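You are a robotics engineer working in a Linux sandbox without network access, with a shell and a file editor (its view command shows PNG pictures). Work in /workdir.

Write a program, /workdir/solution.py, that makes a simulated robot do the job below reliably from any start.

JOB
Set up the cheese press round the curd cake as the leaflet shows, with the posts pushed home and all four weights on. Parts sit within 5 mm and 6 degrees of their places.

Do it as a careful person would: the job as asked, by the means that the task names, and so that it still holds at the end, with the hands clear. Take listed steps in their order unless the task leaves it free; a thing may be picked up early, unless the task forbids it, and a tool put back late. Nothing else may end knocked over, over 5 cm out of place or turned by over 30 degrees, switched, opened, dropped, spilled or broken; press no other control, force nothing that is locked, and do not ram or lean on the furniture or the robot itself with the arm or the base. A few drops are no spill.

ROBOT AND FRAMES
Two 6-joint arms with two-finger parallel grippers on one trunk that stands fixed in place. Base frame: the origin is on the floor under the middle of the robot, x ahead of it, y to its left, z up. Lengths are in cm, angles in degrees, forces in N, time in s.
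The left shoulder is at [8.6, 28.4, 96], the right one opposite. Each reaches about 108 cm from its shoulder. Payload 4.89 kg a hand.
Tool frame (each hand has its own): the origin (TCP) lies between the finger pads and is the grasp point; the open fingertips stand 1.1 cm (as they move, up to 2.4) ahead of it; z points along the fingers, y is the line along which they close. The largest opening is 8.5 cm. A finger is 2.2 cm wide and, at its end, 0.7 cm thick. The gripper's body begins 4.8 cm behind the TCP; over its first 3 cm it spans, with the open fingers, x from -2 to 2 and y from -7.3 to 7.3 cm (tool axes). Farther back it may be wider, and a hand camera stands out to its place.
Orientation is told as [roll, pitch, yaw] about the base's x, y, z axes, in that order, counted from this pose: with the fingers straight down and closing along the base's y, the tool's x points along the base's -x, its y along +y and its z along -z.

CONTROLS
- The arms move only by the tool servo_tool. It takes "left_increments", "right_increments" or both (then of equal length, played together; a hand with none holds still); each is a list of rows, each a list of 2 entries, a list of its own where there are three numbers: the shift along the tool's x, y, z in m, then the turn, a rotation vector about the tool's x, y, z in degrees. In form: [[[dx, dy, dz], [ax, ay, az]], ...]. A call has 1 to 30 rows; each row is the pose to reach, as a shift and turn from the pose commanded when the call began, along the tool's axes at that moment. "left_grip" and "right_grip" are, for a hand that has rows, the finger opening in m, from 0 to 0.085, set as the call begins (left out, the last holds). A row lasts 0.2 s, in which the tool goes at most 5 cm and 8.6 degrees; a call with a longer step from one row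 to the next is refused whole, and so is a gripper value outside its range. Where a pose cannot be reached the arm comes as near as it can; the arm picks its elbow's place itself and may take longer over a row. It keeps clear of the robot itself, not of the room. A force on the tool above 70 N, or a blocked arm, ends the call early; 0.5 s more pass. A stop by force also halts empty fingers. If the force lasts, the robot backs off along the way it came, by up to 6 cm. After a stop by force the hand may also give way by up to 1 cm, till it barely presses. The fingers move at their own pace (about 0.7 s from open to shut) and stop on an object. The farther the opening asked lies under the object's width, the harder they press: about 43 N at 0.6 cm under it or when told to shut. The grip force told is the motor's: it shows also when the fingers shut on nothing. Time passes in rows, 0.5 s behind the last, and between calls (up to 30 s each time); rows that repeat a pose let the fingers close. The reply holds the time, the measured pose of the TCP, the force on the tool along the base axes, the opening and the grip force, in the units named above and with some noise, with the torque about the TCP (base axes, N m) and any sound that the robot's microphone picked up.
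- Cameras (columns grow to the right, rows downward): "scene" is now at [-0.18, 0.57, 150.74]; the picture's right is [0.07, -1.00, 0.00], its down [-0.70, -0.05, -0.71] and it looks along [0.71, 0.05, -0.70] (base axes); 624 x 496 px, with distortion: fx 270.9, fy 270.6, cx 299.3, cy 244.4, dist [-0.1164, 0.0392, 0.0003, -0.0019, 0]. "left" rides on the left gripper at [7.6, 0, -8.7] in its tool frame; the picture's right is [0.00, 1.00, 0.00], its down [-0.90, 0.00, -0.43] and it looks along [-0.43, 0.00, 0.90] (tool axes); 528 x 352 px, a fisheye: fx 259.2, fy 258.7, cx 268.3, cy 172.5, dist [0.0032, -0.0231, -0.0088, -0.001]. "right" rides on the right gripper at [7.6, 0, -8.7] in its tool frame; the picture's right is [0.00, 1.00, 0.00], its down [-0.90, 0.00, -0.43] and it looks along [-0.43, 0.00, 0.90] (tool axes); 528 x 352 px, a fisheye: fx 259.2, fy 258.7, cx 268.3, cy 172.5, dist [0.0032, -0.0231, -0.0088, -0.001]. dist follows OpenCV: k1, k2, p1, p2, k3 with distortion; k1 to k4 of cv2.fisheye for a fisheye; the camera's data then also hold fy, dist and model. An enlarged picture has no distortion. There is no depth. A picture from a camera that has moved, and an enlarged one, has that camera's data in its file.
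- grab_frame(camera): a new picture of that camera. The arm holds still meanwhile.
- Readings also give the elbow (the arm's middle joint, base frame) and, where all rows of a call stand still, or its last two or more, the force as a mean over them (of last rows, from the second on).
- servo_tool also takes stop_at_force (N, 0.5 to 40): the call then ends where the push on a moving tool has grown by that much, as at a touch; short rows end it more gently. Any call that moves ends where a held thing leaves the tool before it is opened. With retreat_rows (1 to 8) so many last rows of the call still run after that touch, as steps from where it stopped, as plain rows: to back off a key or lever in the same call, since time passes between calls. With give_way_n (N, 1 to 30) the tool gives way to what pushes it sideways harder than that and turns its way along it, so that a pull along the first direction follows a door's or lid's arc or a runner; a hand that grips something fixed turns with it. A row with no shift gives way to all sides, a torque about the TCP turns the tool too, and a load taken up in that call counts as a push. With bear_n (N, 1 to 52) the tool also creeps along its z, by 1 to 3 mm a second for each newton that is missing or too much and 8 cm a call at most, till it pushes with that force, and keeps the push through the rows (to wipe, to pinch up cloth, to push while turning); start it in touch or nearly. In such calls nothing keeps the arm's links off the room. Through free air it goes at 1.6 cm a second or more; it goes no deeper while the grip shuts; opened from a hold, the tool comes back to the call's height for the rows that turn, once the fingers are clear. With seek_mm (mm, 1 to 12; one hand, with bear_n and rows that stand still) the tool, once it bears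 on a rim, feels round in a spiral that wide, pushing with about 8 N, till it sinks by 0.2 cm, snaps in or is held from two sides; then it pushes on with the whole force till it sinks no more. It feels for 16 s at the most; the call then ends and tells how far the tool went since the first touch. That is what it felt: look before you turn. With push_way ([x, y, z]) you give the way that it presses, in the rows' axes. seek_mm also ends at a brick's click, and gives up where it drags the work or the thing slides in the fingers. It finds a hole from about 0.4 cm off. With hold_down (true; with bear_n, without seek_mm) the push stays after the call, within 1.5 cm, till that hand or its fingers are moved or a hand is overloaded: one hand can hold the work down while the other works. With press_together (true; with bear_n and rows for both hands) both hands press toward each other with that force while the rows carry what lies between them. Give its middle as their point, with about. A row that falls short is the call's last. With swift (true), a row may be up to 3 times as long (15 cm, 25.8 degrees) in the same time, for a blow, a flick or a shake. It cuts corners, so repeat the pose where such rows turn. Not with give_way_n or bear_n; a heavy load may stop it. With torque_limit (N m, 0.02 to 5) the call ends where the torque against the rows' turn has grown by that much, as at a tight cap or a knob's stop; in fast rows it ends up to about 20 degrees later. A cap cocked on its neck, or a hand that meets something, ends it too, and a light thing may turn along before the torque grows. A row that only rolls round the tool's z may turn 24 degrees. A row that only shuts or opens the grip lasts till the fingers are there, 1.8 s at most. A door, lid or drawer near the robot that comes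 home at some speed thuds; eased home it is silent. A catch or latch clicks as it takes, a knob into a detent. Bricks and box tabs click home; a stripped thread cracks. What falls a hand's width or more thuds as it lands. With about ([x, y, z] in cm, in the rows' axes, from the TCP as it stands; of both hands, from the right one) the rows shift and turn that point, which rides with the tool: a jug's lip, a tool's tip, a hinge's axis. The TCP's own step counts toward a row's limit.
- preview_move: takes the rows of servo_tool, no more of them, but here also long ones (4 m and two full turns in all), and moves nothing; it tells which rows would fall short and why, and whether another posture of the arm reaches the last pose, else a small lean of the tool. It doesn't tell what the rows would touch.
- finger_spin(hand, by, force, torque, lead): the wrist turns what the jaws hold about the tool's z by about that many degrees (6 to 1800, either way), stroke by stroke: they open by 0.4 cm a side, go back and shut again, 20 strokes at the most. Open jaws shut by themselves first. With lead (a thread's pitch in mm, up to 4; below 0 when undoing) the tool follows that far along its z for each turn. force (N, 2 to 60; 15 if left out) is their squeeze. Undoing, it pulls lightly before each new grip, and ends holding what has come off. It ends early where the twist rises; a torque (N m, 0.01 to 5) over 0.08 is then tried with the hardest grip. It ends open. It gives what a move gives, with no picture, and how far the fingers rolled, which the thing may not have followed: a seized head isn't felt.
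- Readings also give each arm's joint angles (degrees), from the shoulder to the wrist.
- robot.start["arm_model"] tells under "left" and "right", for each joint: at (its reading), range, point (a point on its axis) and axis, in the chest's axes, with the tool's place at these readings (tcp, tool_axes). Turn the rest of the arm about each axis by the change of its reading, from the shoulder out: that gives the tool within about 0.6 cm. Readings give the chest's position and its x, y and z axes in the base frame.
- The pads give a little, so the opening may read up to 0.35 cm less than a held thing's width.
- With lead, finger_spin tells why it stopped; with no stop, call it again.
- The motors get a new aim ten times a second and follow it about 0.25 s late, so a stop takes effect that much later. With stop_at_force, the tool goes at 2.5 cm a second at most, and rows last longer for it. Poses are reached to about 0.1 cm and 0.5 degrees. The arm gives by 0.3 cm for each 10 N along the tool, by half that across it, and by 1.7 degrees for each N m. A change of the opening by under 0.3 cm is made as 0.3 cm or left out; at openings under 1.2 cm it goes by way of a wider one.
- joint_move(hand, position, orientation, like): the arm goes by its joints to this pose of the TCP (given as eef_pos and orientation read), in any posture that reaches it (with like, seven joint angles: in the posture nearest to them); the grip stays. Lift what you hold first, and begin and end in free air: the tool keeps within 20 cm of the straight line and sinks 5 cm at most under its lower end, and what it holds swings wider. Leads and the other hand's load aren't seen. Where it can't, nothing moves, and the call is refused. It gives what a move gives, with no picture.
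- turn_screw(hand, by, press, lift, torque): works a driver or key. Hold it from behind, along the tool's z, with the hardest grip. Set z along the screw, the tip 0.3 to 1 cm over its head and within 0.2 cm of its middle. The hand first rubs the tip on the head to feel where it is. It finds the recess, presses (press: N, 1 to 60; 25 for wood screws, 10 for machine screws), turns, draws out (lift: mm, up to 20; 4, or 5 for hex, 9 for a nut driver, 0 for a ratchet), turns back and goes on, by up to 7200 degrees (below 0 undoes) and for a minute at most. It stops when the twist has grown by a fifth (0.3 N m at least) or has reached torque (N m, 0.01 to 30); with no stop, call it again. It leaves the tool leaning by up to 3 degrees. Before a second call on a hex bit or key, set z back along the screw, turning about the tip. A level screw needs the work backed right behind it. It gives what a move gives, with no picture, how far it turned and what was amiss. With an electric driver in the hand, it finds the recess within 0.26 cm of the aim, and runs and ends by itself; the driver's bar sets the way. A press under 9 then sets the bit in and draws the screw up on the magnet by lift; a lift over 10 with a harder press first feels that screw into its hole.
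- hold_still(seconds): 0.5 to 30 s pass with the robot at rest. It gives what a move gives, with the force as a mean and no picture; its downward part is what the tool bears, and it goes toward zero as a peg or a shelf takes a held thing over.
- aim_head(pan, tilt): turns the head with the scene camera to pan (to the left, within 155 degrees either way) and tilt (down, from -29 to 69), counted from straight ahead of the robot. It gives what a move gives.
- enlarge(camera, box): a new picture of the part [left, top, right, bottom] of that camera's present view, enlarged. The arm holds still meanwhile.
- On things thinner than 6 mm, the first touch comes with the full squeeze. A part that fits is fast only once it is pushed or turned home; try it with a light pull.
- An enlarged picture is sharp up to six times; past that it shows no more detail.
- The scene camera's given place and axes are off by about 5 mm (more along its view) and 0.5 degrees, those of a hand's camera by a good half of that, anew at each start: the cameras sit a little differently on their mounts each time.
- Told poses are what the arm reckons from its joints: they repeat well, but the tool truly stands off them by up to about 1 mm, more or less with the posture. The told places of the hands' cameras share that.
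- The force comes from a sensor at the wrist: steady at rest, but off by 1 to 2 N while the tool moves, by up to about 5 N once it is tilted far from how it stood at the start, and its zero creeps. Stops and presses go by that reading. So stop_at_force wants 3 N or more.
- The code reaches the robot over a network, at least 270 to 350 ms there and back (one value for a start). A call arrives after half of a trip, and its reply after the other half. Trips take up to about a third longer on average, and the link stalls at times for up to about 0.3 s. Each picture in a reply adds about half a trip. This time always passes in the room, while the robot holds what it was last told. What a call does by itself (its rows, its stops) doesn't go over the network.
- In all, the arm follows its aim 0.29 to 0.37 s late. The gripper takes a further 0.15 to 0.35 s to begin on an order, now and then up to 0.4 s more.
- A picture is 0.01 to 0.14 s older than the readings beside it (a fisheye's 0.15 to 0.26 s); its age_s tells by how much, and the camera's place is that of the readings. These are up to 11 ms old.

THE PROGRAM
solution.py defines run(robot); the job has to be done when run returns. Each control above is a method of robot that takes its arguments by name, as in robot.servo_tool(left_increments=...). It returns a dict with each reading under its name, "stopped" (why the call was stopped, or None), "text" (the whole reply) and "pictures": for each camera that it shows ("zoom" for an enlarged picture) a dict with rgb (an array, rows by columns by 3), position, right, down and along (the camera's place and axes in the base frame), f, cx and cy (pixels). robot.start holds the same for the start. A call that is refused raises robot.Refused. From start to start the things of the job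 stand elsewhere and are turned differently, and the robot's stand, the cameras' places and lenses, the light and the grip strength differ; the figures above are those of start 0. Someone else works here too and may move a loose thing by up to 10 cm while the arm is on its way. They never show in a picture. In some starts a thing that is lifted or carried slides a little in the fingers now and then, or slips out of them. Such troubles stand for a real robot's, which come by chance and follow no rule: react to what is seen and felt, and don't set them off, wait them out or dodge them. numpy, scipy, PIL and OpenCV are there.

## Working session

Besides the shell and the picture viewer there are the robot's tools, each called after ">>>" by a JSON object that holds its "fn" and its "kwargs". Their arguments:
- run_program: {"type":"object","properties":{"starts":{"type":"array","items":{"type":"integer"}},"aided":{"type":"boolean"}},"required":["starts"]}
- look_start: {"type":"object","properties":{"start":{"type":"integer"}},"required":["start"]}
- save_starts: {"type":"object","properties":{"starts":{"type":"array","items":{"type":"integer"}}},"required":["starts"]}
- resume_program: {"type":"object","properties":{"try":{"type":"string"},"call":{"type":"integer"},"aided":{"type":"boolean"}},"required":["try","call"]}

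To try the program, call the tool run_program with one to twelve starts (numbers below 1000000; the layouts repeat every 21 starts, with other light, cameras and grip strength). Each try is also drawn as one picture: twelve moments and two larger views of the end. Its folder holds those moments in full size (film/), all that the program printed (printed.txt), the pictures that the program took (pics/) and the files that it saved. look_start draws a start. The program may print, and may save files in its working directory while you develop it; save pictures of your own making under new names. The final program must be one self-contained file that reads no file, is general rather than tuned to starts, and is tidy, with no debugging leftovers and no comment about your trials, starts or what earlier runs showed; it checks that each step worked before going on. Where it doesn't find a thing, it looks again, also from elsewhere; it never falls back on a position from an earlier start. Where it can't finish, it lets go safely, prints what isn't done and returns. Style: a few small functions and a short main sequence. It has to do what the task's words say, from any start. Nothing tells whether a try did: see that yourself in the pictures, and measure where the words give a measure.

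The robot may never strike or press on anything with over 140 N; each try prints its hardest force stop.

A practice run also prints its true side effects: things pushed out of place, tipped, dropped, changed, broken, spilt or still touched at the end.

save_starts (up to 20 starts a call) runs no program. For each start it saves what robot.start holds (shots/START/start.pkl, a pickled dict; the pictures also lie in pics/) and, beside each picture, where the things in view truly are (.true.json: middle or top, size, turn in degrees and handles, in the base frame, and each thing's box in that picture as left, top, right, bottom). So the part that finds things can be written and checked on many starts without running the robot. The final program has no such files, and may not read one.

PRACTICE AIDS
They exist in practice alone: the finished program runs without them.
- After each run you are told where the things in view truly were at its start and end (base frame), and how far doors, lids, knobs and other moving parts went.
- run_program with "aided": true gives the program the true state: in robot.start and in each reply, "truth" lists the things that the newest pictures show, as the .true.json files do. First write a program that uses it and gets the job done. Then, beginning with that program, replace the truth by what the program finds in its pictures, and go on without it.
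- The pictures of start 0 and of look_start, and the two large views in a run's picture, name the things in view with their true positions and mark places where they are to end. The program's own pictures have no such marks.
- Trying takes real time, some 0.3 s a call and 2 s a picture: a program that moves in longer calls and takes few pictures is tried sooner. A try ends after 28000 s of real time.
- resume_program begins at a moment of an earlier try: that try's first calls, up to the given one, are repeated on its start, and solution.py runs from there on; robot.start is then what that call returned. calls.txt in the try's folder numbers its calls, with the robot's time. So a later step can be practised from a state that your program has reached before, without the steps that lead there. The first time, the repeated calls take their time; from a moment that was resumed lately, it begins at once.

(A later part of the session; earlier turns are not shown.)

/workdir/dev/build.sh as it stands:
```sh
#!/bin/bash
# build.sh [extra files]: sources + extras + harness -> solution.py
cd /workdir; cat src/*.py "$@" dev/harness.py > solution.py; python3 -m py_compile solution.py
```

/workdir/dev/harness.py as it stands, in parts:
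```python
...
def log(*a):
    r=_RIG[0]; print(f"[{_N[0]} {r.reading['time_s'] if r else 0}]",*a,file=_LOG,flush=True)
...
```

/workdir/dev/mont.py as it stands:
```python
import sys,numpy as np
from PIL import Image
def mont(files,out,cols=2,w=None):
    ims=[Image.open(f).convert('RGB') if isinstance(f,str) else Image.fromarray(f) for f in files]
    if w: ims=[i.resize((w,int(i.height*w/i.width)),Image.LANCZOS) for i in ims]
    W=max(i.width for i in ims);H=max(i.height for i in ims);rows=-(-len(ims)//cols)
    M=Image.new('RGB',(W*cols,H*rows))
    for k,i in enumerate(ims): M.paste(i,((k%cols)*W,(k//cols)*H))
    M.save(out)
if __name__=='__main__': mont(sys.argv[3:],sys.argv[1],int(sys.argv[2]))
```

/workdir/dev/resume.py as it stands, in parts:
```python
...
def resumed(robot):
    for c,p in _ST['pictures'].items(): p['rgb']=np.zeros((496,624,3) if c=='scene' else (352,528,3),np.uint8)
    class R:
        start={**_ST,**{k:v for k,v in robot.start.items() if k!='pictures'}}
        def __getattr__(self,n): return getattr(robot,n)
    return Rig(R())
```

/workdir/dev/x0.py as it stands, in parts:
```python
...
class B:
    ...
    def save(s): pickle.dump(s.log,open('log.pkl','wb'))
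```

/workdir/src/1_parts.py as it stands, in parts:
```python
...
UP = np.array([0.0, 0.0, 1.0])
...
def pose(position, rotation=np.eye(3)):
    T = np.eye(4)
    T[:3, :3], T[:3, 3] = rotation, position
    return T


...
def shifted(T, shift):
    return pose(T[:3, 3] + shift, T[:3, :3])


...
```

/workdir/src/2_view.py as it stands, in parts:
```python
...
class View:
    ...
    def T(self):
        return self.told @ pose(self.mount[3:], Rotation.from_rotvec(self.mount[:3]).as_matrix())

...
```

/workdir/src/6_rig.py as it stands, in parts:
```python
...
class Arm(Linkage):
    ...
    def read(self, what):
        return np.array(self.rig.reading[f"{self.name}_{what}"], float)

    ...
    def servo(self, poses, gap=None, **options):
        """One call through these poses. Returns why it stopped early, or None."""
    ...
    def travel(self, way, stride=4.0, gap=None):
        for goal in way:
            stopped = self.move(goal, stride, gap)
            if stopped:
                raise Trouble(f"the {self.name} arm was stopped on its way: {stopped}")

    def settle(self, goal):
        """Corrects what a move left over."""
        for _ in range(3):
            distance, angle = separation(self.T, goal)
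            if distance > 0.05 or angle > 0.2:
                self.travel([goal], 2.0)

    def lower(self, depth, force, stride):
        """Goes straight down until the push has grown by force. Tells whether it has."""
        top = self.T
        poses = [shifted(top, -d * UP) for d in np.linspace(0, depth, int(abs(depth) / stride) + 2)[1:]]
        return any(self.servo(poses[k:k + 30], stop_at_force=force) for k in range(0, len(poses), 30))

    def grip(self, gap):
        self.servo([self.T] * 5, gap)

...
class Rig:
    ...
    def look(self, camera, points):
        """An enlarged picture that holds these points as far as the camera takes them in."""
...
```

```bash
cd /workdir && grep -v '   look' runs/009_start1/log.txt | sed 's/\[[-0-9., ]*\] F/F/' | cut -c1-170; python3 dev/mont.py pics/m.png 4 $(ls runs/009_start1/pics/*zoom*.png | tail -16 | awk 'NR%3!=0'); python3 -c "
from PIL import Image; i=Image.open('/workdir/pics/m.png'); i.resize((i.width*2//3,i.height*2//3)).save('/workdir/pics/m.png')"
```

```text
[2 246.8]    . l 5 [99.08, 13.6, 78.11] F [0.98, -0.01, -0.57] gap 4.97 2.2 {'left_grip': 0.048} 
[3 248.8]    . l 5 [99.08, 13.6, 78.11] F [1.02, 0.21, -0.22] gap 4.97 2.1 {'left_grip': 0.048} 
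[3 248.8] [([99.7, 13.7, 76.5], [5.6, 5.6, 5.0], 0)]
[4 251.5]    . l 9 [99.11, 13.62, 81.11] F [1.1, -0.6, -3.0] gap 4.91 2.3  
[5 251.5] [([99.7, 13.7, 79.5], [5.6, 5.6, 5.0], 0)]
[6 253.8]    . l 5 [94.08, 16.61, 84.13] F [0.2, -0.9, -2.8] gap 4.91 1.9  
[7 255.7]    . l 5 [99.08, 13.62, 81.12] F [0.6, 0.0, -2.7] gap 4.91 2.2  
[8 255.7] [([99.6, 13.7, 79.5], [5.6, 5.6, 5.0], 0)]
[9 258.9]    . l 9 [99.19, 13.64, 78.14] F [0.9, -0.7, -1.6] gap 4.91 2.4  
[10 261.4]    . l 5 [99.19, 13.65, 78.14] F [0.71, -0.85, -1.24] gap 7.32 0.0 {'left_grip': 0.073} 
[11 262.7]    . l 2 [99.07, 13.56, 78.04] F [0.8, -1.1, -1.0] gap 7.32 0.1  
[12 264.0]    . l 2 [99.07, 13.56, 78.04] F [1.3, -1.0, -1.0] gap 7.32 0.1  
[13 265.4]    . l 2 [99.07, 13.66, 78.14] F [0.8, -0.8, -1.6] gap 7.32 0.0  
[14 265.4] [([99.7, 13.7, 76.5], [5.6, 5.6, 5.0], 0)]
[15 268.3]    . l 5 [99.07, 13.66, 78.23] F [0.84, -0.73, 0.2] gap 4.68 4.4 {'left_grip': 0.045} 
[16 270.2]    . l 5 [99.07, 13.66, 78.23] F [0.8, -0.76, 1.34] gap 4.68 4.9 {'left_grip': 0.045} 
[16 270.2] [([99.8, 13.8, 76.5], [5.6, 5.6, 5.0], 0)]
[17 272.9]    . l 9 [99.11, 13.68, 81.14] F [0.7, -0.4, -2.5] gap 4.68 4.6  
[18 272.9] [([99.8, 13.8, 79.4], [5.6, 5.6, 5.0], 0)]
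[19 275.3]    . l 5 [94.09, 16.67, 84.14] F [1.1, -0.7, -3.5] gap 4.68 3.6  
[20 277.2]    . l 5 [99.1, 13.67, 81.14] F [1.3, -0.1, -2.6] gap 4.68 4.3  
[21 277.2] [([99.8, 13.8, 79.4], [5.6, 5.6, 5.0], 0)]
[22 280.4]    . l 9 [99.1, 13.64, 78.27] F [1.1, -1.0, -2.2] gap 4.68 4.0  
[23 282.9]    . l 5 [99.1, 13.64, 78.26] F [1.03, -0.87, -1.17] gap 7.36 0.1 {'left_grip': 0.073} 
[24 284.2]    . l 2 [99.11, 13.66, 78.06] F [0.9, -0.3, -0.4] gap 7.36 0.0  
[25 285.6]    . l 2 [99.12, 13.55, 78.07] F [0.7, 0.0, -0.6] gap 7.36 0.0  
[26 286.9]    . l 2 [99.03, 13.65, 78.05] F [1.6, -0.6, -0.6] gap 7.36 0.1  
[27 286.9] [([99.9, 13.8, 76.5], [5.6, 5.6, 5.0], 0)]
[28 290.3]    . l 5 [99.01, 13.66, 78.17] F [1.5, -0.57, 0.8] gap 4.49 6.9 {'left_grip': 0.042} 
[29 292.2]    . l 5 [99.01, 13.66, 78.17] F [1.63, -0.57, 1.45] gap 4.49 7.0 {'left_grip': 0.042} 
[29 292.2] [([99.9, 13.8, 76.5], [5.6, 5.6, 5.0], 0)]
[30 294.9]    . l 9 [99.08, 13.62, 81.07] F [1.3, 0.0, -3.0] gap 4.49 6.8  
[31 294.9] [([100.0, 13.8, 79.4], [5.6, 5.6, 5.0], 0)]
[32 297.2]    . l 5 [94.08, 16.66, 84.02] F [1.0, -0.4, -2.5] gap 4.49 6.5  
[33 299.2]    . l 5 [99.04, 13.56, 81.04] F [0.5, -0.6, -2.3] gap 4.49 6.7  
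[34 299.2] [([99.9, 13.8, 79.4], [5.6, 5.6, 5.0], 0)]
[35 302.3]    . l 9 [99.08, 13.63, 78.24] F [1.1, 0.0, -2.2] gap 4.49 6.5  
[36 304.6]    . l 5 [99.08, 13.62, 78.24] F [0.91, -0.62, -0.87] gap 7.36 0.1 {'left_grip': 0.073} 
[37 305.9]    . l 2 [99.06, 13.61, 78.06] F [0.8, -0.3, -1.4] gap 7.32 0.0  
[38 307.3]    . l 2 [99.07, 13.59, 78.07] F [0.5, -0.1, -1.7] gap 7.36 0.1  
[39 307.3] [([100.0, 13.8, 76.5], [5.6, 5.6, 5.0], 0)]
[40 310.9]    . l 5 [99.08, 13.59, 78.13] F [0.62, -0.32, -0.72] gap 4.16 8.7 {'left_grip': 0.039} 
[41 312.8]    . l 5 [99.09, 13.59, 78.13] F [0.18, -0.39, -0.57] gap 4.16 8.0 {'left_grip': 0.039} 
[41 312.8] [([100.1, 13.8, 76.5], [5.6, 5.6, 5.0], 0)]
[42 315.5]    . l 9 [99.13, 13.61, 81.09] F [1.0, 0.3, -2.8] gap 4.12 8.4  
[43 315.5] [([100.2, 13.9, 79.5], [5.6, 5.6, 5.0], 0)]
[44 317.9]    . l 5 [94.09, 16.52, 84.08] F [0.3, -0.5, -2.7] gap 4.12 8.0  
[45 319.8]    . l 5 [99.16, 13.68, 81.08] F [0.0, 0.2, -3.0] gap 4.12 8.0  
[46 319.8] [([100.2, 13.9, 79.5], [5.6, 5.6, 5.0], 0)]
[47 322.9]    . l 9 [99.18, 13.65, 78.13] F [1.5, 0.3, -2.4] gap 4.12 8.2  
[48 325.5]    . l 5 [99.18, 13.65, 78.13] F [1.26, 0.2, -1.53] gap 7.32 0.1 {'left_grip': 0.073} 
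[49 326.8]    . l 2 [99.05, 13.65, 78.04] F [0.9, 1.0, -1.4] gap 7.32 0.1  
[50 328.1]    . l 2 [99.11, 13.53, 78.05] F [1.0, 0.8, -1.4] gap 7.32 0.1  
[51 329.4]    . l 2 [99.08, 13.6, 78.11] F [0.8, 0.3, -1.1] gap 7.32 0.1  
[52 329.4] [([100.2, 13.9, 76.5], [5.6, 5.6, 5.0], 0)]
[53 333.0]    . l 5 [99.03, 13.58, 78.22] F [0.95, 0.3, 0.72] gap 3.45 13.6 {'left_grip': 0.03} 
[54 334.9]    . l 5 [99.03, 13.58, 78.23] F [1.25, 0.27, 1.73] gap 3.41 12.5 {'left_grip': 0.03} 
[54 334.9] [([100.3, 13.9, 76.5], [5.6, 5.6, 5.0], 0)]
[55 337.6]    . l 9 [99.12, 13.63, 81.07] F [1.2, -0.3, -2.6] gap 3.41 11.9  
[56 337.6] [([100.4, 13.9, 79.3], [5.6, 5.6, 5.0], 0)]
[57 340.0]    . l 5 [94.07, 16.62, 84.11] F [1.2, -0.3, -2.3] gap 3.41 11.4  
[58 341.9]    . l 5 [99.1, 13.63, 81.05] F [0.6, -0.1, -2.8] gap 3.41 12.0  
[59 341.9] [([100.4, 13.9, 79.3], [5.6, 5.6, 5.0], 0)]
[60 345.1]    . l 9 [99.16, 13.66, 78.31] F [0.7, 0.5, -1.9] gap 3.41 12.0  
[61 347.6]    . l 5 [99.16, 13.67, 78.27] F [0.84, 0.48, -1.1] gap 7.36 0.1 {'left_grip': 0.073} 
[62 348.9]    . l 2 [99.06, 13.57, 78.08] F [0.3, 0.4, -1.3] gap 7.36 0.1  
[63 348.9] [([100.4, 14.0, 76.5], [5.6, 5.6, 5.0], 0)]
[64 352.5]    . l 11 [99.05, 13.58, 86.1] F [0.6, 0.6, -1.8] gap 7.36 0.0  
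[64 352.5] END cpu 0.32078707
```

View /workdir/pics/m.png

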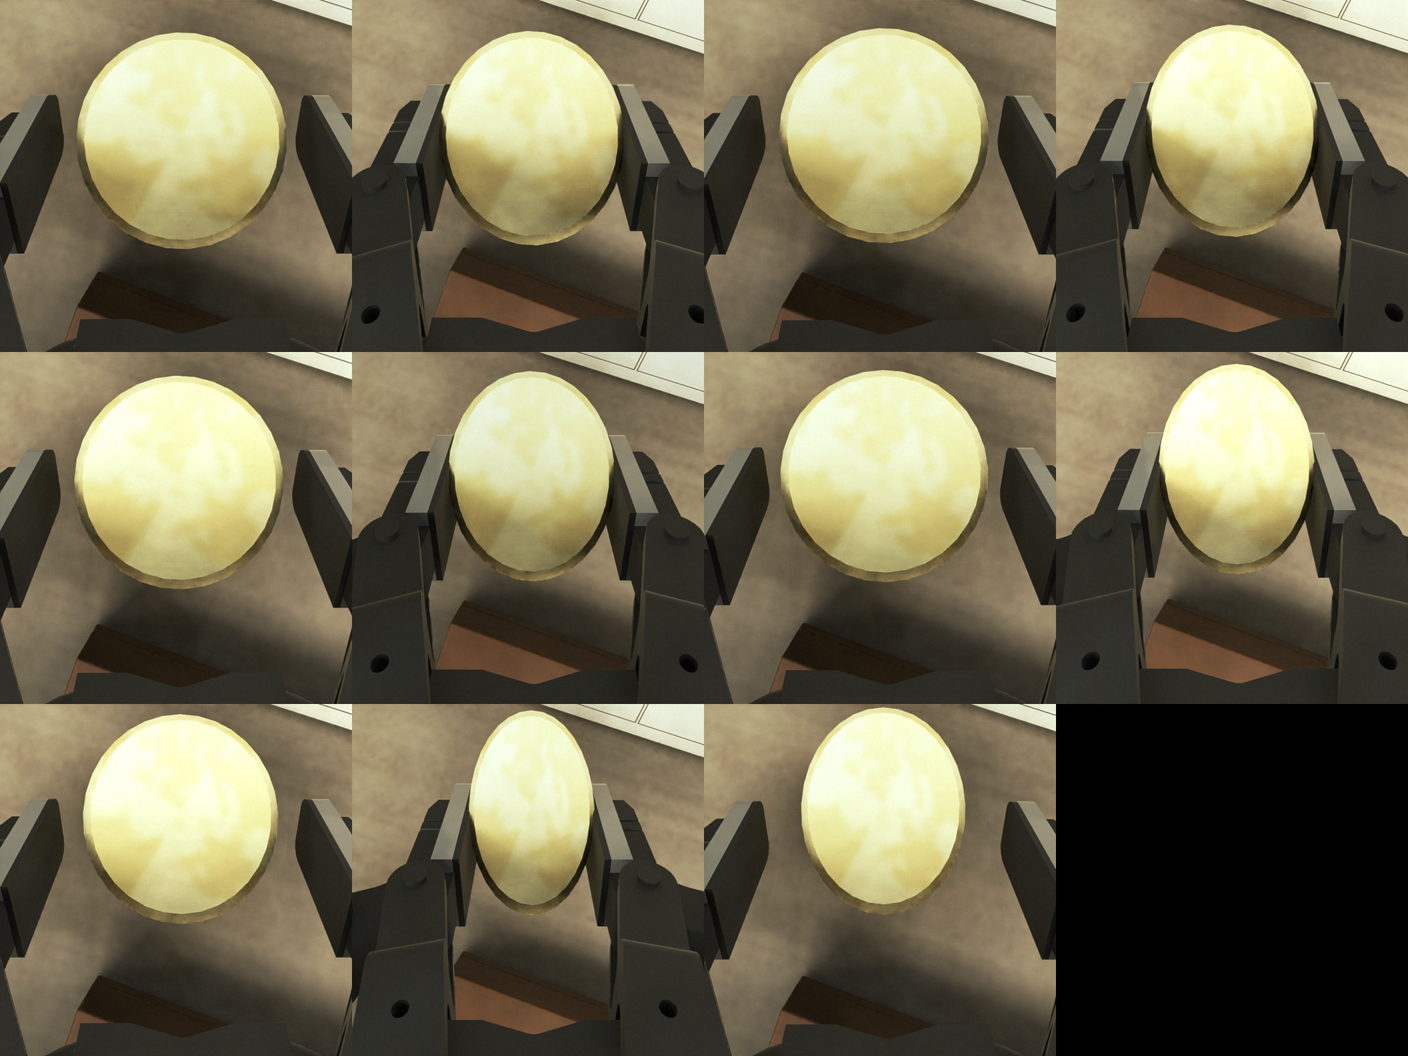

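```bash
cd /workdir && cat > dev/e2.py <<'EOF'
def run(robot):
    rig=resumed(robot); arm=rig.arms[0]; p=arm.T[:3,3]; T0=arm.T
    box=list(itertools.product(*zip(p-[3,3,19],p+[3,3,4])))
    def tr(): log([(t['centre'],t['foot_top_z'],t['tilt']) for t in rig.reading['truth'] if 'post' in t['name'] and t['centre'][1]<20])
    rig.look('right',box); tr()
    for f in (15,20,25,30,35,40):
        arm.lower(2.0,f,0.08); log(rig.reading['text'][-200:].replace('\n','|')); arm.servo([arm.T]*3); tr()
    rig.look('right',box); tr()
    arm.lower(-1.0,5,0.05); arm.servo([arm.T]*3); tr()
    arm.grip(3); arm.travel([shifted(arm.T,8*UP)],1.0); rig.look('right',box); tr()
EOF
dev/build.sh dev/resume.py dev/e2.py
```

```text
(no output)
```

>>> {"fn": "resume_program", "kwargs": {"try": "runs/007_start1", "call": 272, "aided": true}}

```text
start 1: the program ran to its end; ended at 668 s after 19 calls; force stops 0; side effects: none; picture: runs/010_start1/film.png
truly, at the start (base frame, cm): press base middle [87.1, 6.3, 76.0], turned 89.0 degrees; whey pan middle [70.6, 22.5, 75.0], turned 12.0 degrees; curd cake middle [99.6, 13.6, 76.5], turned 77.0 degrees; cheese mould middle [68.9, 38.4, 77.7], turned 103.0 degrees; follower middle [70.8, 1.1, 75.8], turned -93.0 degrees; pusher block middle [68.2, -9.2, 76.5], turned 2.0 degrees; top board middle [85.8, -18.9, 80.1], turned 4.0 degrees; large weight middle [69.1, -18.5, 75.4], turned 57.0 degrees; large weight middle [71.2, -32.9, 75.4], turned -98.0 degrees; small weight middle [71.7, -41.2, 75.0], turned 127.0 degrees; small weight middle [84.3, -33.0, 75.0], turned 57.0 degrees; press post middle [83.4, 44.9, 84.4], turned -88.0 degrees; press post middle [89.4, 45.1, 84.4], turned -88.0 degrees; press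 post middle [83.6, 38.9, 84.4], turned -88.0 degrees; press post middle [89.6, 39.1, 84.4], turned -88.0 degrees; post rack middle [86.5, 42.0, 76.2], turned -88.0 degrees
truly, at the end (base frame, cm): press base middle [87.1, 6.3, 76.0], turned 89.0 degrees; whey pan middle [87.1, 6.3, 78.2], turned -2.0 degrees; curd cake middle [99.1, 13.0, 76.5], turned 75.0 degrees; cheese mould middle [87.1, 6.4, 81.3], turned 85.0 degrees; pusher block middle [87.3, 6.3, 81.6], turned 28.0 degrees; top board middle [85.8, -18.9, 80.1], turned 4.0 degrees; large weight middle [69.1, -18.5, 75.4], turned 57.0 degrees; large weight middle [71.2, -32.9, 75.4], turned -98.0 degrees; small weight middle [71.7, -41.2, 75.0], turned 127.0 degrees; small weight middle [84.3, -33.0, 75.0], turned 57.0 degrees; press post middle [92.3, 12.8, 84.6], turned -106.0 degrees; press post middle [89.4, 45.1, 84.4], turned -88.0 degrees; press post middle [83.6, 38.9, 84.4], turned -88.0 degrees; press post middle [89.6, 39.1, 84.4], turned -88.0 degrees; curd saucer middle [86.0, 27.0, 74.3], turned -90.0 degrees; leaflet middle [115.2, 0.3, 87.3], turned -91.0 degrees
```

```bash
cd /workdir && grep -v '   look' runs/010_start1/log.txt | sed 's/\[[-0-9., ]*\] F/F/; s/the force on the tool changed by as much as was asked; the commanded pose now lies on the row.s line, as far along as the tool got/TOUCH/' | grep -v 'chest axes' | cut -c1-220; grep -i 'sound\|click\|heard' runs/010_start1/log.txt | head -3 | cut -c1-400
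```

```text
[1 607.5] [([92.3, 12.8, 84.7], [75.1, 94.3], 0)]
[2 614.1]    . l 26 [91.79, 13.36, 90.97] F [-0.3, -0.6, 11.5] gap 1.36 16.3 {'stop_at_force': 15} 
[3 615.6]    . l 3 [91.79, 13.36, 90.97] F [-0.63, -0.69, 11.17] gap 1.36 16.6  
[3 615.6] [([92.3, 12.8, 84.7], [75.1, 94.3], 0)]
[4 621.8]    . l 26 [91.78, 13.37, 88.96] F [-1.3, -0.3, 12.0] gap 1.36 16.7 {'stop_at_force': 20} 
[5 623.3]    . l 3 [91.78, 13.37, 88.96] F [-1.38, -0.27, 11.89] gap 1.36 16.3  
[5 623.3] [([92.3, 12.8, 84.7], [75.1, 94.3], 0)]
[6 629.4]    . l 26 [91.83, 13.36, 86.98] F [-1.5, -0.9, 11.5] gap 1.36 16.0 {'stop_at_force': 25} 
[7 630.9]    . l 3 [91.83, 13.36, 86.98] F [-1.4, -0.73, 11.5] gap 1.36 16.4  
[7 630.9] [([92.3, 12.8, 84.7], [75.1, 94.3], 0)]
[8 637.0]    . l 26 [91.82, 13.38, 84.94] F [-1.7, -0.5, 10.3] gap 1.36 16.5 {'stop_at_force': 30} ['heard: snap']
[9 638.6]    . l 3 [91.82, 13.38, 84.93] F [-1.49, -0.71, 10.51] gap 1.36 16.9  
[9 638.6] [([92.3, 12.8, 84.6], [75.0, 94.2], 0)]
[10 644.7]    . l 26 [91.82, 13.38, 82.97] F [-1.9, -0.2, 11.1] gap 1.36 16.2 {'stop_at_force': 35} 
[11 646.2]    . l 3 [91.82, 13.37, 82.95] F [-1.55, 0.05, 10.75] gap 1.36 16.8  
[11 646.2] [([92.3, 12.8, 84.6], [75.0, 94.2], 0)]
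[12 652.3]    . l 26 [91.81, 13.39, 82.43] F [-1.1, -1.8, 35.4] gap 1.36 16.8 {'stop_at_force': 40} 
[13 653.9]    . l 3 [91.81, 13.39, 82.42] F [-1.23, -1.96, 35.4] gap 1.36 16.6  
[13 653.9] [([92.3, 12.8, 84.6], [75.0, 94.2], 0)]
[14 653.9] [([92.3, 12.8, 84.6], [75.0, 94.2], 0)]
[15 659.4]    . l 21 [91.81, 13.39, 82.43] F [-2.4, -1.5, 19.2] gap 1.36 16.7 {'stop_at_force': 5} 
[16 661.0]    . l 3 [91.81, 13.39, 82.43] F [-2.87, -1.34, 18.85] gap 1.36 16.7  
[16 661.0] [([92.3, 12.8, 84.6], [75.0, 94.2], 0)]
[17 664.1]    . l 5 [91.81, 13.39, 82.45] F [-0.15, -1.29, -1.16] gap 3.0 0.1 {'left_grip': 0.03} 
[18 667.3]    . l 11 [91.84, 13.33, 89.16] F [-0.3, 0.1, -2.3] gap 3.0 0.0  
[19 667.3] [([92.3, 12.8, 84.6], [75.0, 94.2], 0)]
[19 667.3] END cpu 0.13228022
[8 637.0]    . l 26 [91.82, 13.38, 84.94] [-0.6, 39.6, 130.7] F [-1.7, -0.5, 10.3] gap 1.36 16.5 {'stop_at_force': 30} ['heard: snap']
[8 637.0]  a turn about the tool's z of: [310.0, -30.0]|chest position: [-0.04, -0.0, 96.0]|chest axes: [[1.0, 0.0, 0.0004], [0.0, 1.0, 0.0001], [-0.0004, -0.0001, 1.0]]|head pan, tilt: [-0.1, 42.1]|heard: snap
```

```bash
cd /workdir && cat > dev/e2.py <<'EOF'
def run(robot):
    rig=resumed(robot); arm=rig.arms[0]; p=arm.T[:3,3]; T0=arm.T
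    top=np.array([92.3,12.8,94.3]); box=list(itertools.product(*zip(top-4,top+4)))
    def tr(): log([(t['centre'],t['foot_top_z'],t['tilt']) for t in rig.reading['truth'] if ('post' in t['name'] or 'base' in t['name']) and t['centre'][1]<20])
    rig.look('right',box); tr()
    arm.grip(2.4); arm.travel([shifted(arm.T,6*UP)],1.0); arm.grip(0)
    R=arm.T[:3,:3]; T=pose(top+1*UP-R@[-1.1,0,2.4],R); arm.settle(T); log(T[:3,3])
    arm.lower(2,3,.08); rig.look('right',box); rig.look('left',box); tr()
    for k in range(7):
        arm.servo([shifted(arm.T,-.12*UP)]*3); tr()
    rig.look('right',box)
    log({k:v for k,v in rig.reading.items() if k not in('pictures','truth','arm_model','text') and not k.startswith(('left','right'))})
    arm.travel([shifted(arm.T,4*UP)],1.0); rig.look('right',box); tr()
EOF
dev/build.sh dev/resume.py dev/e2.py
```

```text
(no output)
```

>>> {"fn": "resume_program", "kwargs": {"try": "runs/007_start1", "call": 272, "aided": true}}

```text
start 1: the program ran to its end; ended at 636 s after 18 calls; force stops 0; side effects: none; picture: runs/011_start1/film.png
truly, at the start (base frame, cm): press base middle [87.1, 6.3, 76.0], turned 89.0 degrees; whey pan middle [70.6, 22.5, 75.0], turned 12.0 degrees; curd cake middle [99.6, 13.6, 76.5], turned 77.0 degrees; cheese mould middle [68.9, 38.4, 77.7], turned 103.0 degrees; follower middle [70.8, 1.1, 75.8], turned -93.0 degrees; pusher block middle [68.2, -9.2, 76.5], turned 2.0 degrees; top board middle [85.8, -18.9, 80.1], turned 4.0 degrees; large weight middle [69.1, -18.5, 75.4], turned 57.0 degrees; large weight middle [71.2, -32.9, 75.4], turned -98.0 degrees; small weight middle [71.7, -41.2, 75.0], turned 127.0 degrees; small weight middle [84.3, -33.0, 75.0], turned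 57.0 degrees; press post middle [83.4, 44.9, 84.4], turned -88.0 degrees; press post middle [89.4, 45.1, 84.4], turned -88.0 degrees; press post middle [83.6, 38.9, 84.4], turned -88.0 degrees; press post middle [89.6, 39.1, 84.4], turned -88.0 degrees; post rack middle [86.5, 42.0, 76.2], turned -88.0 degrees
truly, at the end (base frame, cm): press base middle [87.1, 6.3, 76.0], turned 89.0 degrees; whey pan middle [87.1, 6.3, 78.2], turned -2.0 degrees; curd cake middle [99.1, 13.0, 76.5], turned 75.0 degrees; cheese mould middle [87.1, 6.4, 81.3], turned 85.0 degrees; follower middle [87.2, 6.3, 79.7], turned -94.0 degrees; pusher block middle [87.3, 6.3, 81.6], turned 28.0 degrees; top board middle [85.8, -18.9, 80.1], turned 4.0 degrees; large weight middle [69.1, -18.5, 75.4], turned 57.0 degrees; large weight middle [71.2, -32.9, 75.4], turned -98.0 degrees; small weight middle [71.7, -41.2, 75.0], turned 127.0 degrees; small weight middle [84.3, -33.0, 75.0], turned 57.0 degrees; press post middle [92.3, 12.8, 84.7], turned -109.0 degrees; press post middle [89.4, 45.1, 84.4], turned -88.0 degrees; press post middle [83.6, 38.9, 84.4], turned -88.0 degrees; press post middle [89.6, 39.1, 84.4], turned -88.0 degrees; curd saucer middle [86.0, 27.0, 74.3], turned -90.0 degrees
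```

```bash
cd /workdir && grep -v '   look' runs/011_start1/log.txt | sed 's/the force on the tool changed by as much as was asked; the commanded pose now lies on the row.s line, as far along as the tool got/TOUCH/' | cut -c1-330;  python3 dev/mont.py pics/m.png 3 $(ls runs/011_start1/pics/*zoom*.png | tail -4 | head -3)
```

```text
[1 607.5] [([87.1, 6.3, 76.0], [74.0, 78.1], 0), ([92.3, 12.8, 84.7], [75.1, 94.3], 0)]
[2 610.3]    . l 5 [91.73, 13.37, 92.17] [-0.7, 39.2, 130.7] F [-0.53, 0.01, -1.41] gap 2.41 0.2 {'left_grip': 0.024} 
[3 613.0]    . l 9 [91.75, 13.37, 98.16] [-0.7, 39.2, 130.7] F [0.1, 0.0, -3.0] gap 2.41 0.1  
[4 615.3]    . l 5 [91.75, 13.37, 98.15] [-0.7, 39.2, 130.7] F [0.02, -0.44, -2.81] gap 0.0 18.9 {'left_grip': 0.0} 
[5 616.7]    . l 2 [91.84, 13.27, 97.86] [-0.7, 39.2, 130.7] F [-0.6, -0.1, -2.1] gap 0.0 19.2  
[5 616.7] [91.84 13.28 97.85]
[6 621.2]    . l 26 [91.82, 13.29, 96.75] [-0.7, 39.2, 130.7] F [-0.5, 0.0, -1.1] gap 0.0 14.4 {'stop_at_force': 3} ["stopped in row 19 (left hand): TOUCH"]
[8 621.2] [([87.1, 6.3, 76.0], [74.0, 78.1], 0), ([92.3, 12.8, 84.7], [75.1, 94.3], 0)]
[9 623.6]    . l 3 [91.81, 13.3, 96.74] [-0.7, 39.2, 130.7] F [-0.22, -0.16, 0.17] gap 0.0 14.0  
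[9 623.6] [([87.1, 6.3, 76.0], [74.0, 78.1], 0), ([92.3, 12.8, 84.7], [75.1, 94.3], 0)]
[10 625.1]    . l 3 [91.79, 13.31, 96.73] [-0.8, 39.3, 130.6] F [-0.21, -0.18, 2.06] gap 0.0 14.0  
[10 625.1] [([87.1, 6.3, 76.0], [74.0, 78.1], 0), ([92.3, 12.9, 84.7], [75.1, 94.3], 0)]
[11 626.6]    . l 3 [91.85, 13.33, 96.72] [-0.9, 39.4, 130.5] F [-0.07, -0.2, 4.9] gap 0.0 13.6  
[11 626.6] [([87.1, 6.3, 76.0], [74.0, 78.1], 0), ([92.3, 12.9, 84.7], [75.1, 94.3], 0)]
[12 628.2]    . l 3 [91.82, 13.38, 96.72] [-0.9, 39.5, 130.5] F [-0.05, -0.2, 6.82] gap 0.0 14.1  
[12 628.2] [([87.1, 6.3, 76.0], [74.0, 78.1], 0), ([92.3, 12.9, 84.7], [75.1, 94.3], 0)]
[13 629.7]    . l 3 [91.8, 13.4, 96.72] [-1.0, 39.6, 130.5] F [-0.04, -0.2, 8.62] gap 0.0 14.2  
[13 629.7] [([87.1, 6.3, 76.0], [74.0, 78.1], 0), ([92.3, 12.9, 84.7], [75.1, 94.3], 0)]
[14 631.2]    . l 3 [91.78, 13.42, 96.71] [-1.0, 39.6, 130.4] F [-0.06, -0.21, 10.29] gap 0.0 14.4  
[14 631.2] [([87.1, 6.3, 76.0], [74.0, 78.1], 0), ([92.3, 12.9, 84.7], [75.1, 94.3], 0)]
[15 632.8]    . l 3 [91.77, 13.41, 96.7] [-1.1, 39.7, 130.4] F [-0.08, -0.11, 11.89] gap 0.0 13.9  
[15 632.8] [([87.1, 6.3, 76.0], [74.0, 78.1], 0), ([92.3, 12.9, 84.7], [75.1, 94.3], 0)]
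[16 632.8] {'stopped': None, 'time_s': 632.8, 'chest position': [-0.05, -0.0, 96.0], 'chest axes': [[1.0, 0.0, 0.0004], [0.0, 1.0, 0.0001], [-0.0004, -0.0001, 1.0]], 'head pan, tilt': [-0.1, 42.1], 'stopped in row 28 (left hand)': "TOUCH", '5.32 times; it has an f, cx and cy of its own': '', 'stopped in row 19 (left hand)': "the
[17 635.5]    . l 7 [91.86, 13.35, 99.89] [-0.7, 39.2, 130.7] F [0.4, -1.0, -2.2] gap 0.0 19.7  
[18 635.5] [([87.1, 6.3, 76.0], [74.0, 78.1], 0), ([92.3, 12.8, 84.7], [75.1, 94.3], 0)]
[18 635.5] END cpu 0.11455982000000003
```

View /workdir/pics/m.png

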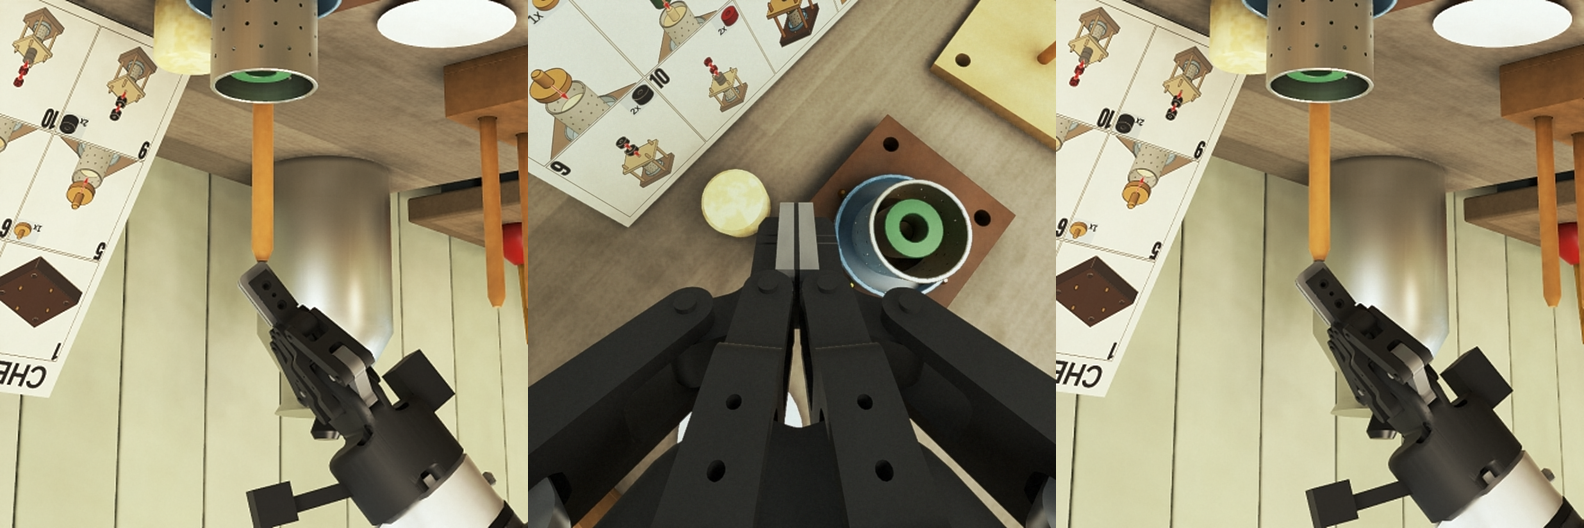

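```bash
cd /workdir && python3 - <<'EOF'
s=open('dev/e2.py').read()
s=s.replace("range(7)","range(12)").replace("-.12*UP","-.2*UP").replace("    log({k:v","    log(rig.reading.get('heard'))\n    #").replace("4*UP)],1.0); rig","6*UP)],1.0); rig")
open('dev/e2.py','w').write(s)
EOF
dev/build.sh dev/resume.py dev/e2.py
```

```text
(no output)
```

>>> {"fn": "resume_program", "kwargs": {"try": "runs/007_start1", "call": 272, "aided": true}}

```text
start 1: the program ran to its end; ended at 644 s after 23 calls; force stops 0; side effects: none; picture: runs/012_start1/film.png
truly, at the start (base frame, cm): press base middle [87.1, 6.3, 76.0], turned 89.0 degrees; whey pan middle [70.6, 22.5, 75.0], turned 12.0 degrees; curd cake middle [99.6, 13.6, 76.5], turned 77.0 degrees; cheese mould middle [68.9, 38.4, 77.7], turned 103.0 degrees; follower middle [70.8, 1.1, 75.8], turned -93.0 degrees; pusher block middle [68.2, -9.2, 76.5], turned 2.0 degrees; top board middle [85.8, -18.9, 80.1], turned 4.0 degrees; large weight middle [69.1, -18.5, 75.4], turned 57.0 degrees; large weight middle [71.2, -32.9, 75.4], turned -98.0 degrees; small weight middle [71.7, -41.2, 75.0], turned 127.0 degrees; small weight middle [84.3, -33.0, 75.0], turned 57.0 degrees; press post middle [83.4, 44.9, 84.4], turned -88.0 degrees; press post middle [89.4, 45.1, 84.4], turned -88.0 degrees; press post middle [83.6, 38.9, 84.4], turned -88.0 degrees; press post middle [89.6, 39.1, 84.4], turned -88.0 degrees; post rack middle [86.5, 42.0, 76.2], turned -88.0 degrees
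truly, at the end (base frame, cm): press base middle [87.1, 6.3, 76.0], turned 89.0 degrees; whey pan middle [87.1, 6.3, 78.2], turned -2.0 degrees; curd cake middle [99.1, 13.0, 76.5], turned 75.0 degrees; cheese mould middle [87.1, 6.4, 81.3], turned 85.0 degrees; follower middle [87.2, 6.3, 79.7], turned -94.0 degrees; pusher block middle [87.3, 6.3, 81.6], turned 28.0 degrees; top board middle [85.8, -18.9, 80.1], turned 4.0 degrees; large weight middle [69.1, -18.5, 75.4], turned 57.0 degrees; large weight middle [71.2, -32.9, 75.4], turned -98.0 degrees; small weight middle [71.7, -41.2, 75.0], turned 127.0 degrees; small weight middle [84.3, -33.0, 75.0], turned 57.0 degrees; press post middle [92.3, 12.8, 84.6], turned -109.0 degrees; press post middle [89.4, 45.1, 84.4], turned -88.0 degrees; press post middle [83.6, 38.9, 84.4], turned -88.0 degrees; press post middle [89.6, 39.1, 84.4], turned -88.0 degrees; curd saucer middle [86.0, 27.0, 74.3], turned -90.0 degrees
```

```bash
cd /workdir && grep -v '   look' runs/012_start1/log.txt | tail -28 | sed 's/(\[87.1, 6.3, 76.0\], \[74.0, 78.1\], 0), //' | cut -c1-150
```

```text
[9 623.6]    . l 3 [91.83, 13.29, 96.74] [-0.8, 39.3, 130.6] F [-0.44, 0.24, 1.35] gap 0.0 14.3  
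[9 623.6] [([92.3, 12.8, 84.7], [75.1, 94.3], 0)]
[10 625.2]    . l 3 [91.82, 13.3, 96.72] [-0.9, 39.5, 130.5] F [-0.41, 0.25, 4.44] gap 0.0 14.0  
[10 625.2] [([92.3, 12.8, 84.7], [75.1, 94.3], 0)]
[11 626.7]    . l 3 [91.82, 13.31, 96.71] [-1.0, 39.6, 130.5] F [-0.44, 0.28, 7.63] gap 0.0 13.6  
[11 626.7] [([92.3, 12.8, 84.7], [75.1, 94.3], 0)]
[12 628.2]    . l 3 [91.8, 13.32, 96.7] [-1.1, 39.7, 130.4] F [-0.45, 0.24, 10.89] gap 0.0 14.0  
[12 628.2] [([92.3, 12.9, 84.7], [75.1, 94.3], 0)]
[13 629.8]    . l 3 [91.8, 13.28, 96.6] [-1.1, 39.8, 130.3] F [-0.83, -0.85, 12.92] gap 0.0 14.0  ['heard: snap']
[13 629.8] [([92.3, 12.8, 84.6], [75.0, 94.2], 0)]
[14 631.3]    . l 3 [91.79, 13.3, 96.6] [-1.2, 40.0, 130.3] F [-1.16, -2.23, 15.34] gap 0.0 13.8  
[14 631.3] [([92.3, 12.8, 84.6], [75.0, 94.2], 0)]
[15 632.8]    . l 3 [91.8, 13.29, 96.6] [-1.3, 40.1, 130.2] F [-1.99, -1.68, 18.35] gap 0.0 13.8  
[15 632.8] [([92.3, 12.8, 84.6], [75.0, 94.2], 0)]
[16 634.4]    . l 3 [91.79, 13.3, 96.59] [-1.3, 40.2, 130.1] F [-1.21, -2.46, 20.37] gap 0.0 13.9  
[16 634.4] [([92.3, 12.8, 84.6], [75.0, 94.2], 0)]
[17 635.9]    . l 3 [91.8, 13.3, 96.59] [-1.4, 40.4, 130.0] F [-1.97, -2.3, 24.43] gap 0.0 13.6  
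[17 635.9] [([87.1, 6.3, 76.1], [74.0, 78.1], 0), ([92.3, 12.8, 84.6], [75.0, 94.2], 0)]
[18 637.4]    . l 3 [91.78, 13.3, 96.58] [-1.5, 40.5, 130.0] F [-1.05, -3.08, 26.25] gap 0.0 14.1  
[18 637.4] [([92.3, 12.8, 84.6], [75.0, 94.2], 0)]
[19 638.9]    . l 3 [91.78, 13.31, 96.58] [-1.6, 40.7, 129.9] F [-0.63, -3.29, 29.31] gap 0.0 14.1  
[19 638.9] [([92.3, 12.8, 84.6], [75.0, 94.2], 0)]
[20 640.5]    . l 3 [91.78, 13.31, 96.58] [-1.7, 40.8, 129.8] F [-0.98, -3.6, 32.61] gap 0.0 13.9  
[20 640.5] [([87.1, 6.3, 76.1], [74.0, 78.1], 0), ([92.3, 12.8, 84.6], [75.0, 94.2], 0)]
[21 640.5] snap
[22 643.7]    . l 9 [91.99, 13.31, 100.37] [-0.7, 39.2, 130.7] F [0.0, 0.1, -2.5] gap 0.0 19.6  
[23 643.7] [([92.3, 12.8, 84.6], [75.0, 94.2], 0)]
[23 643.7] END cpu 0.12013435000000006
```

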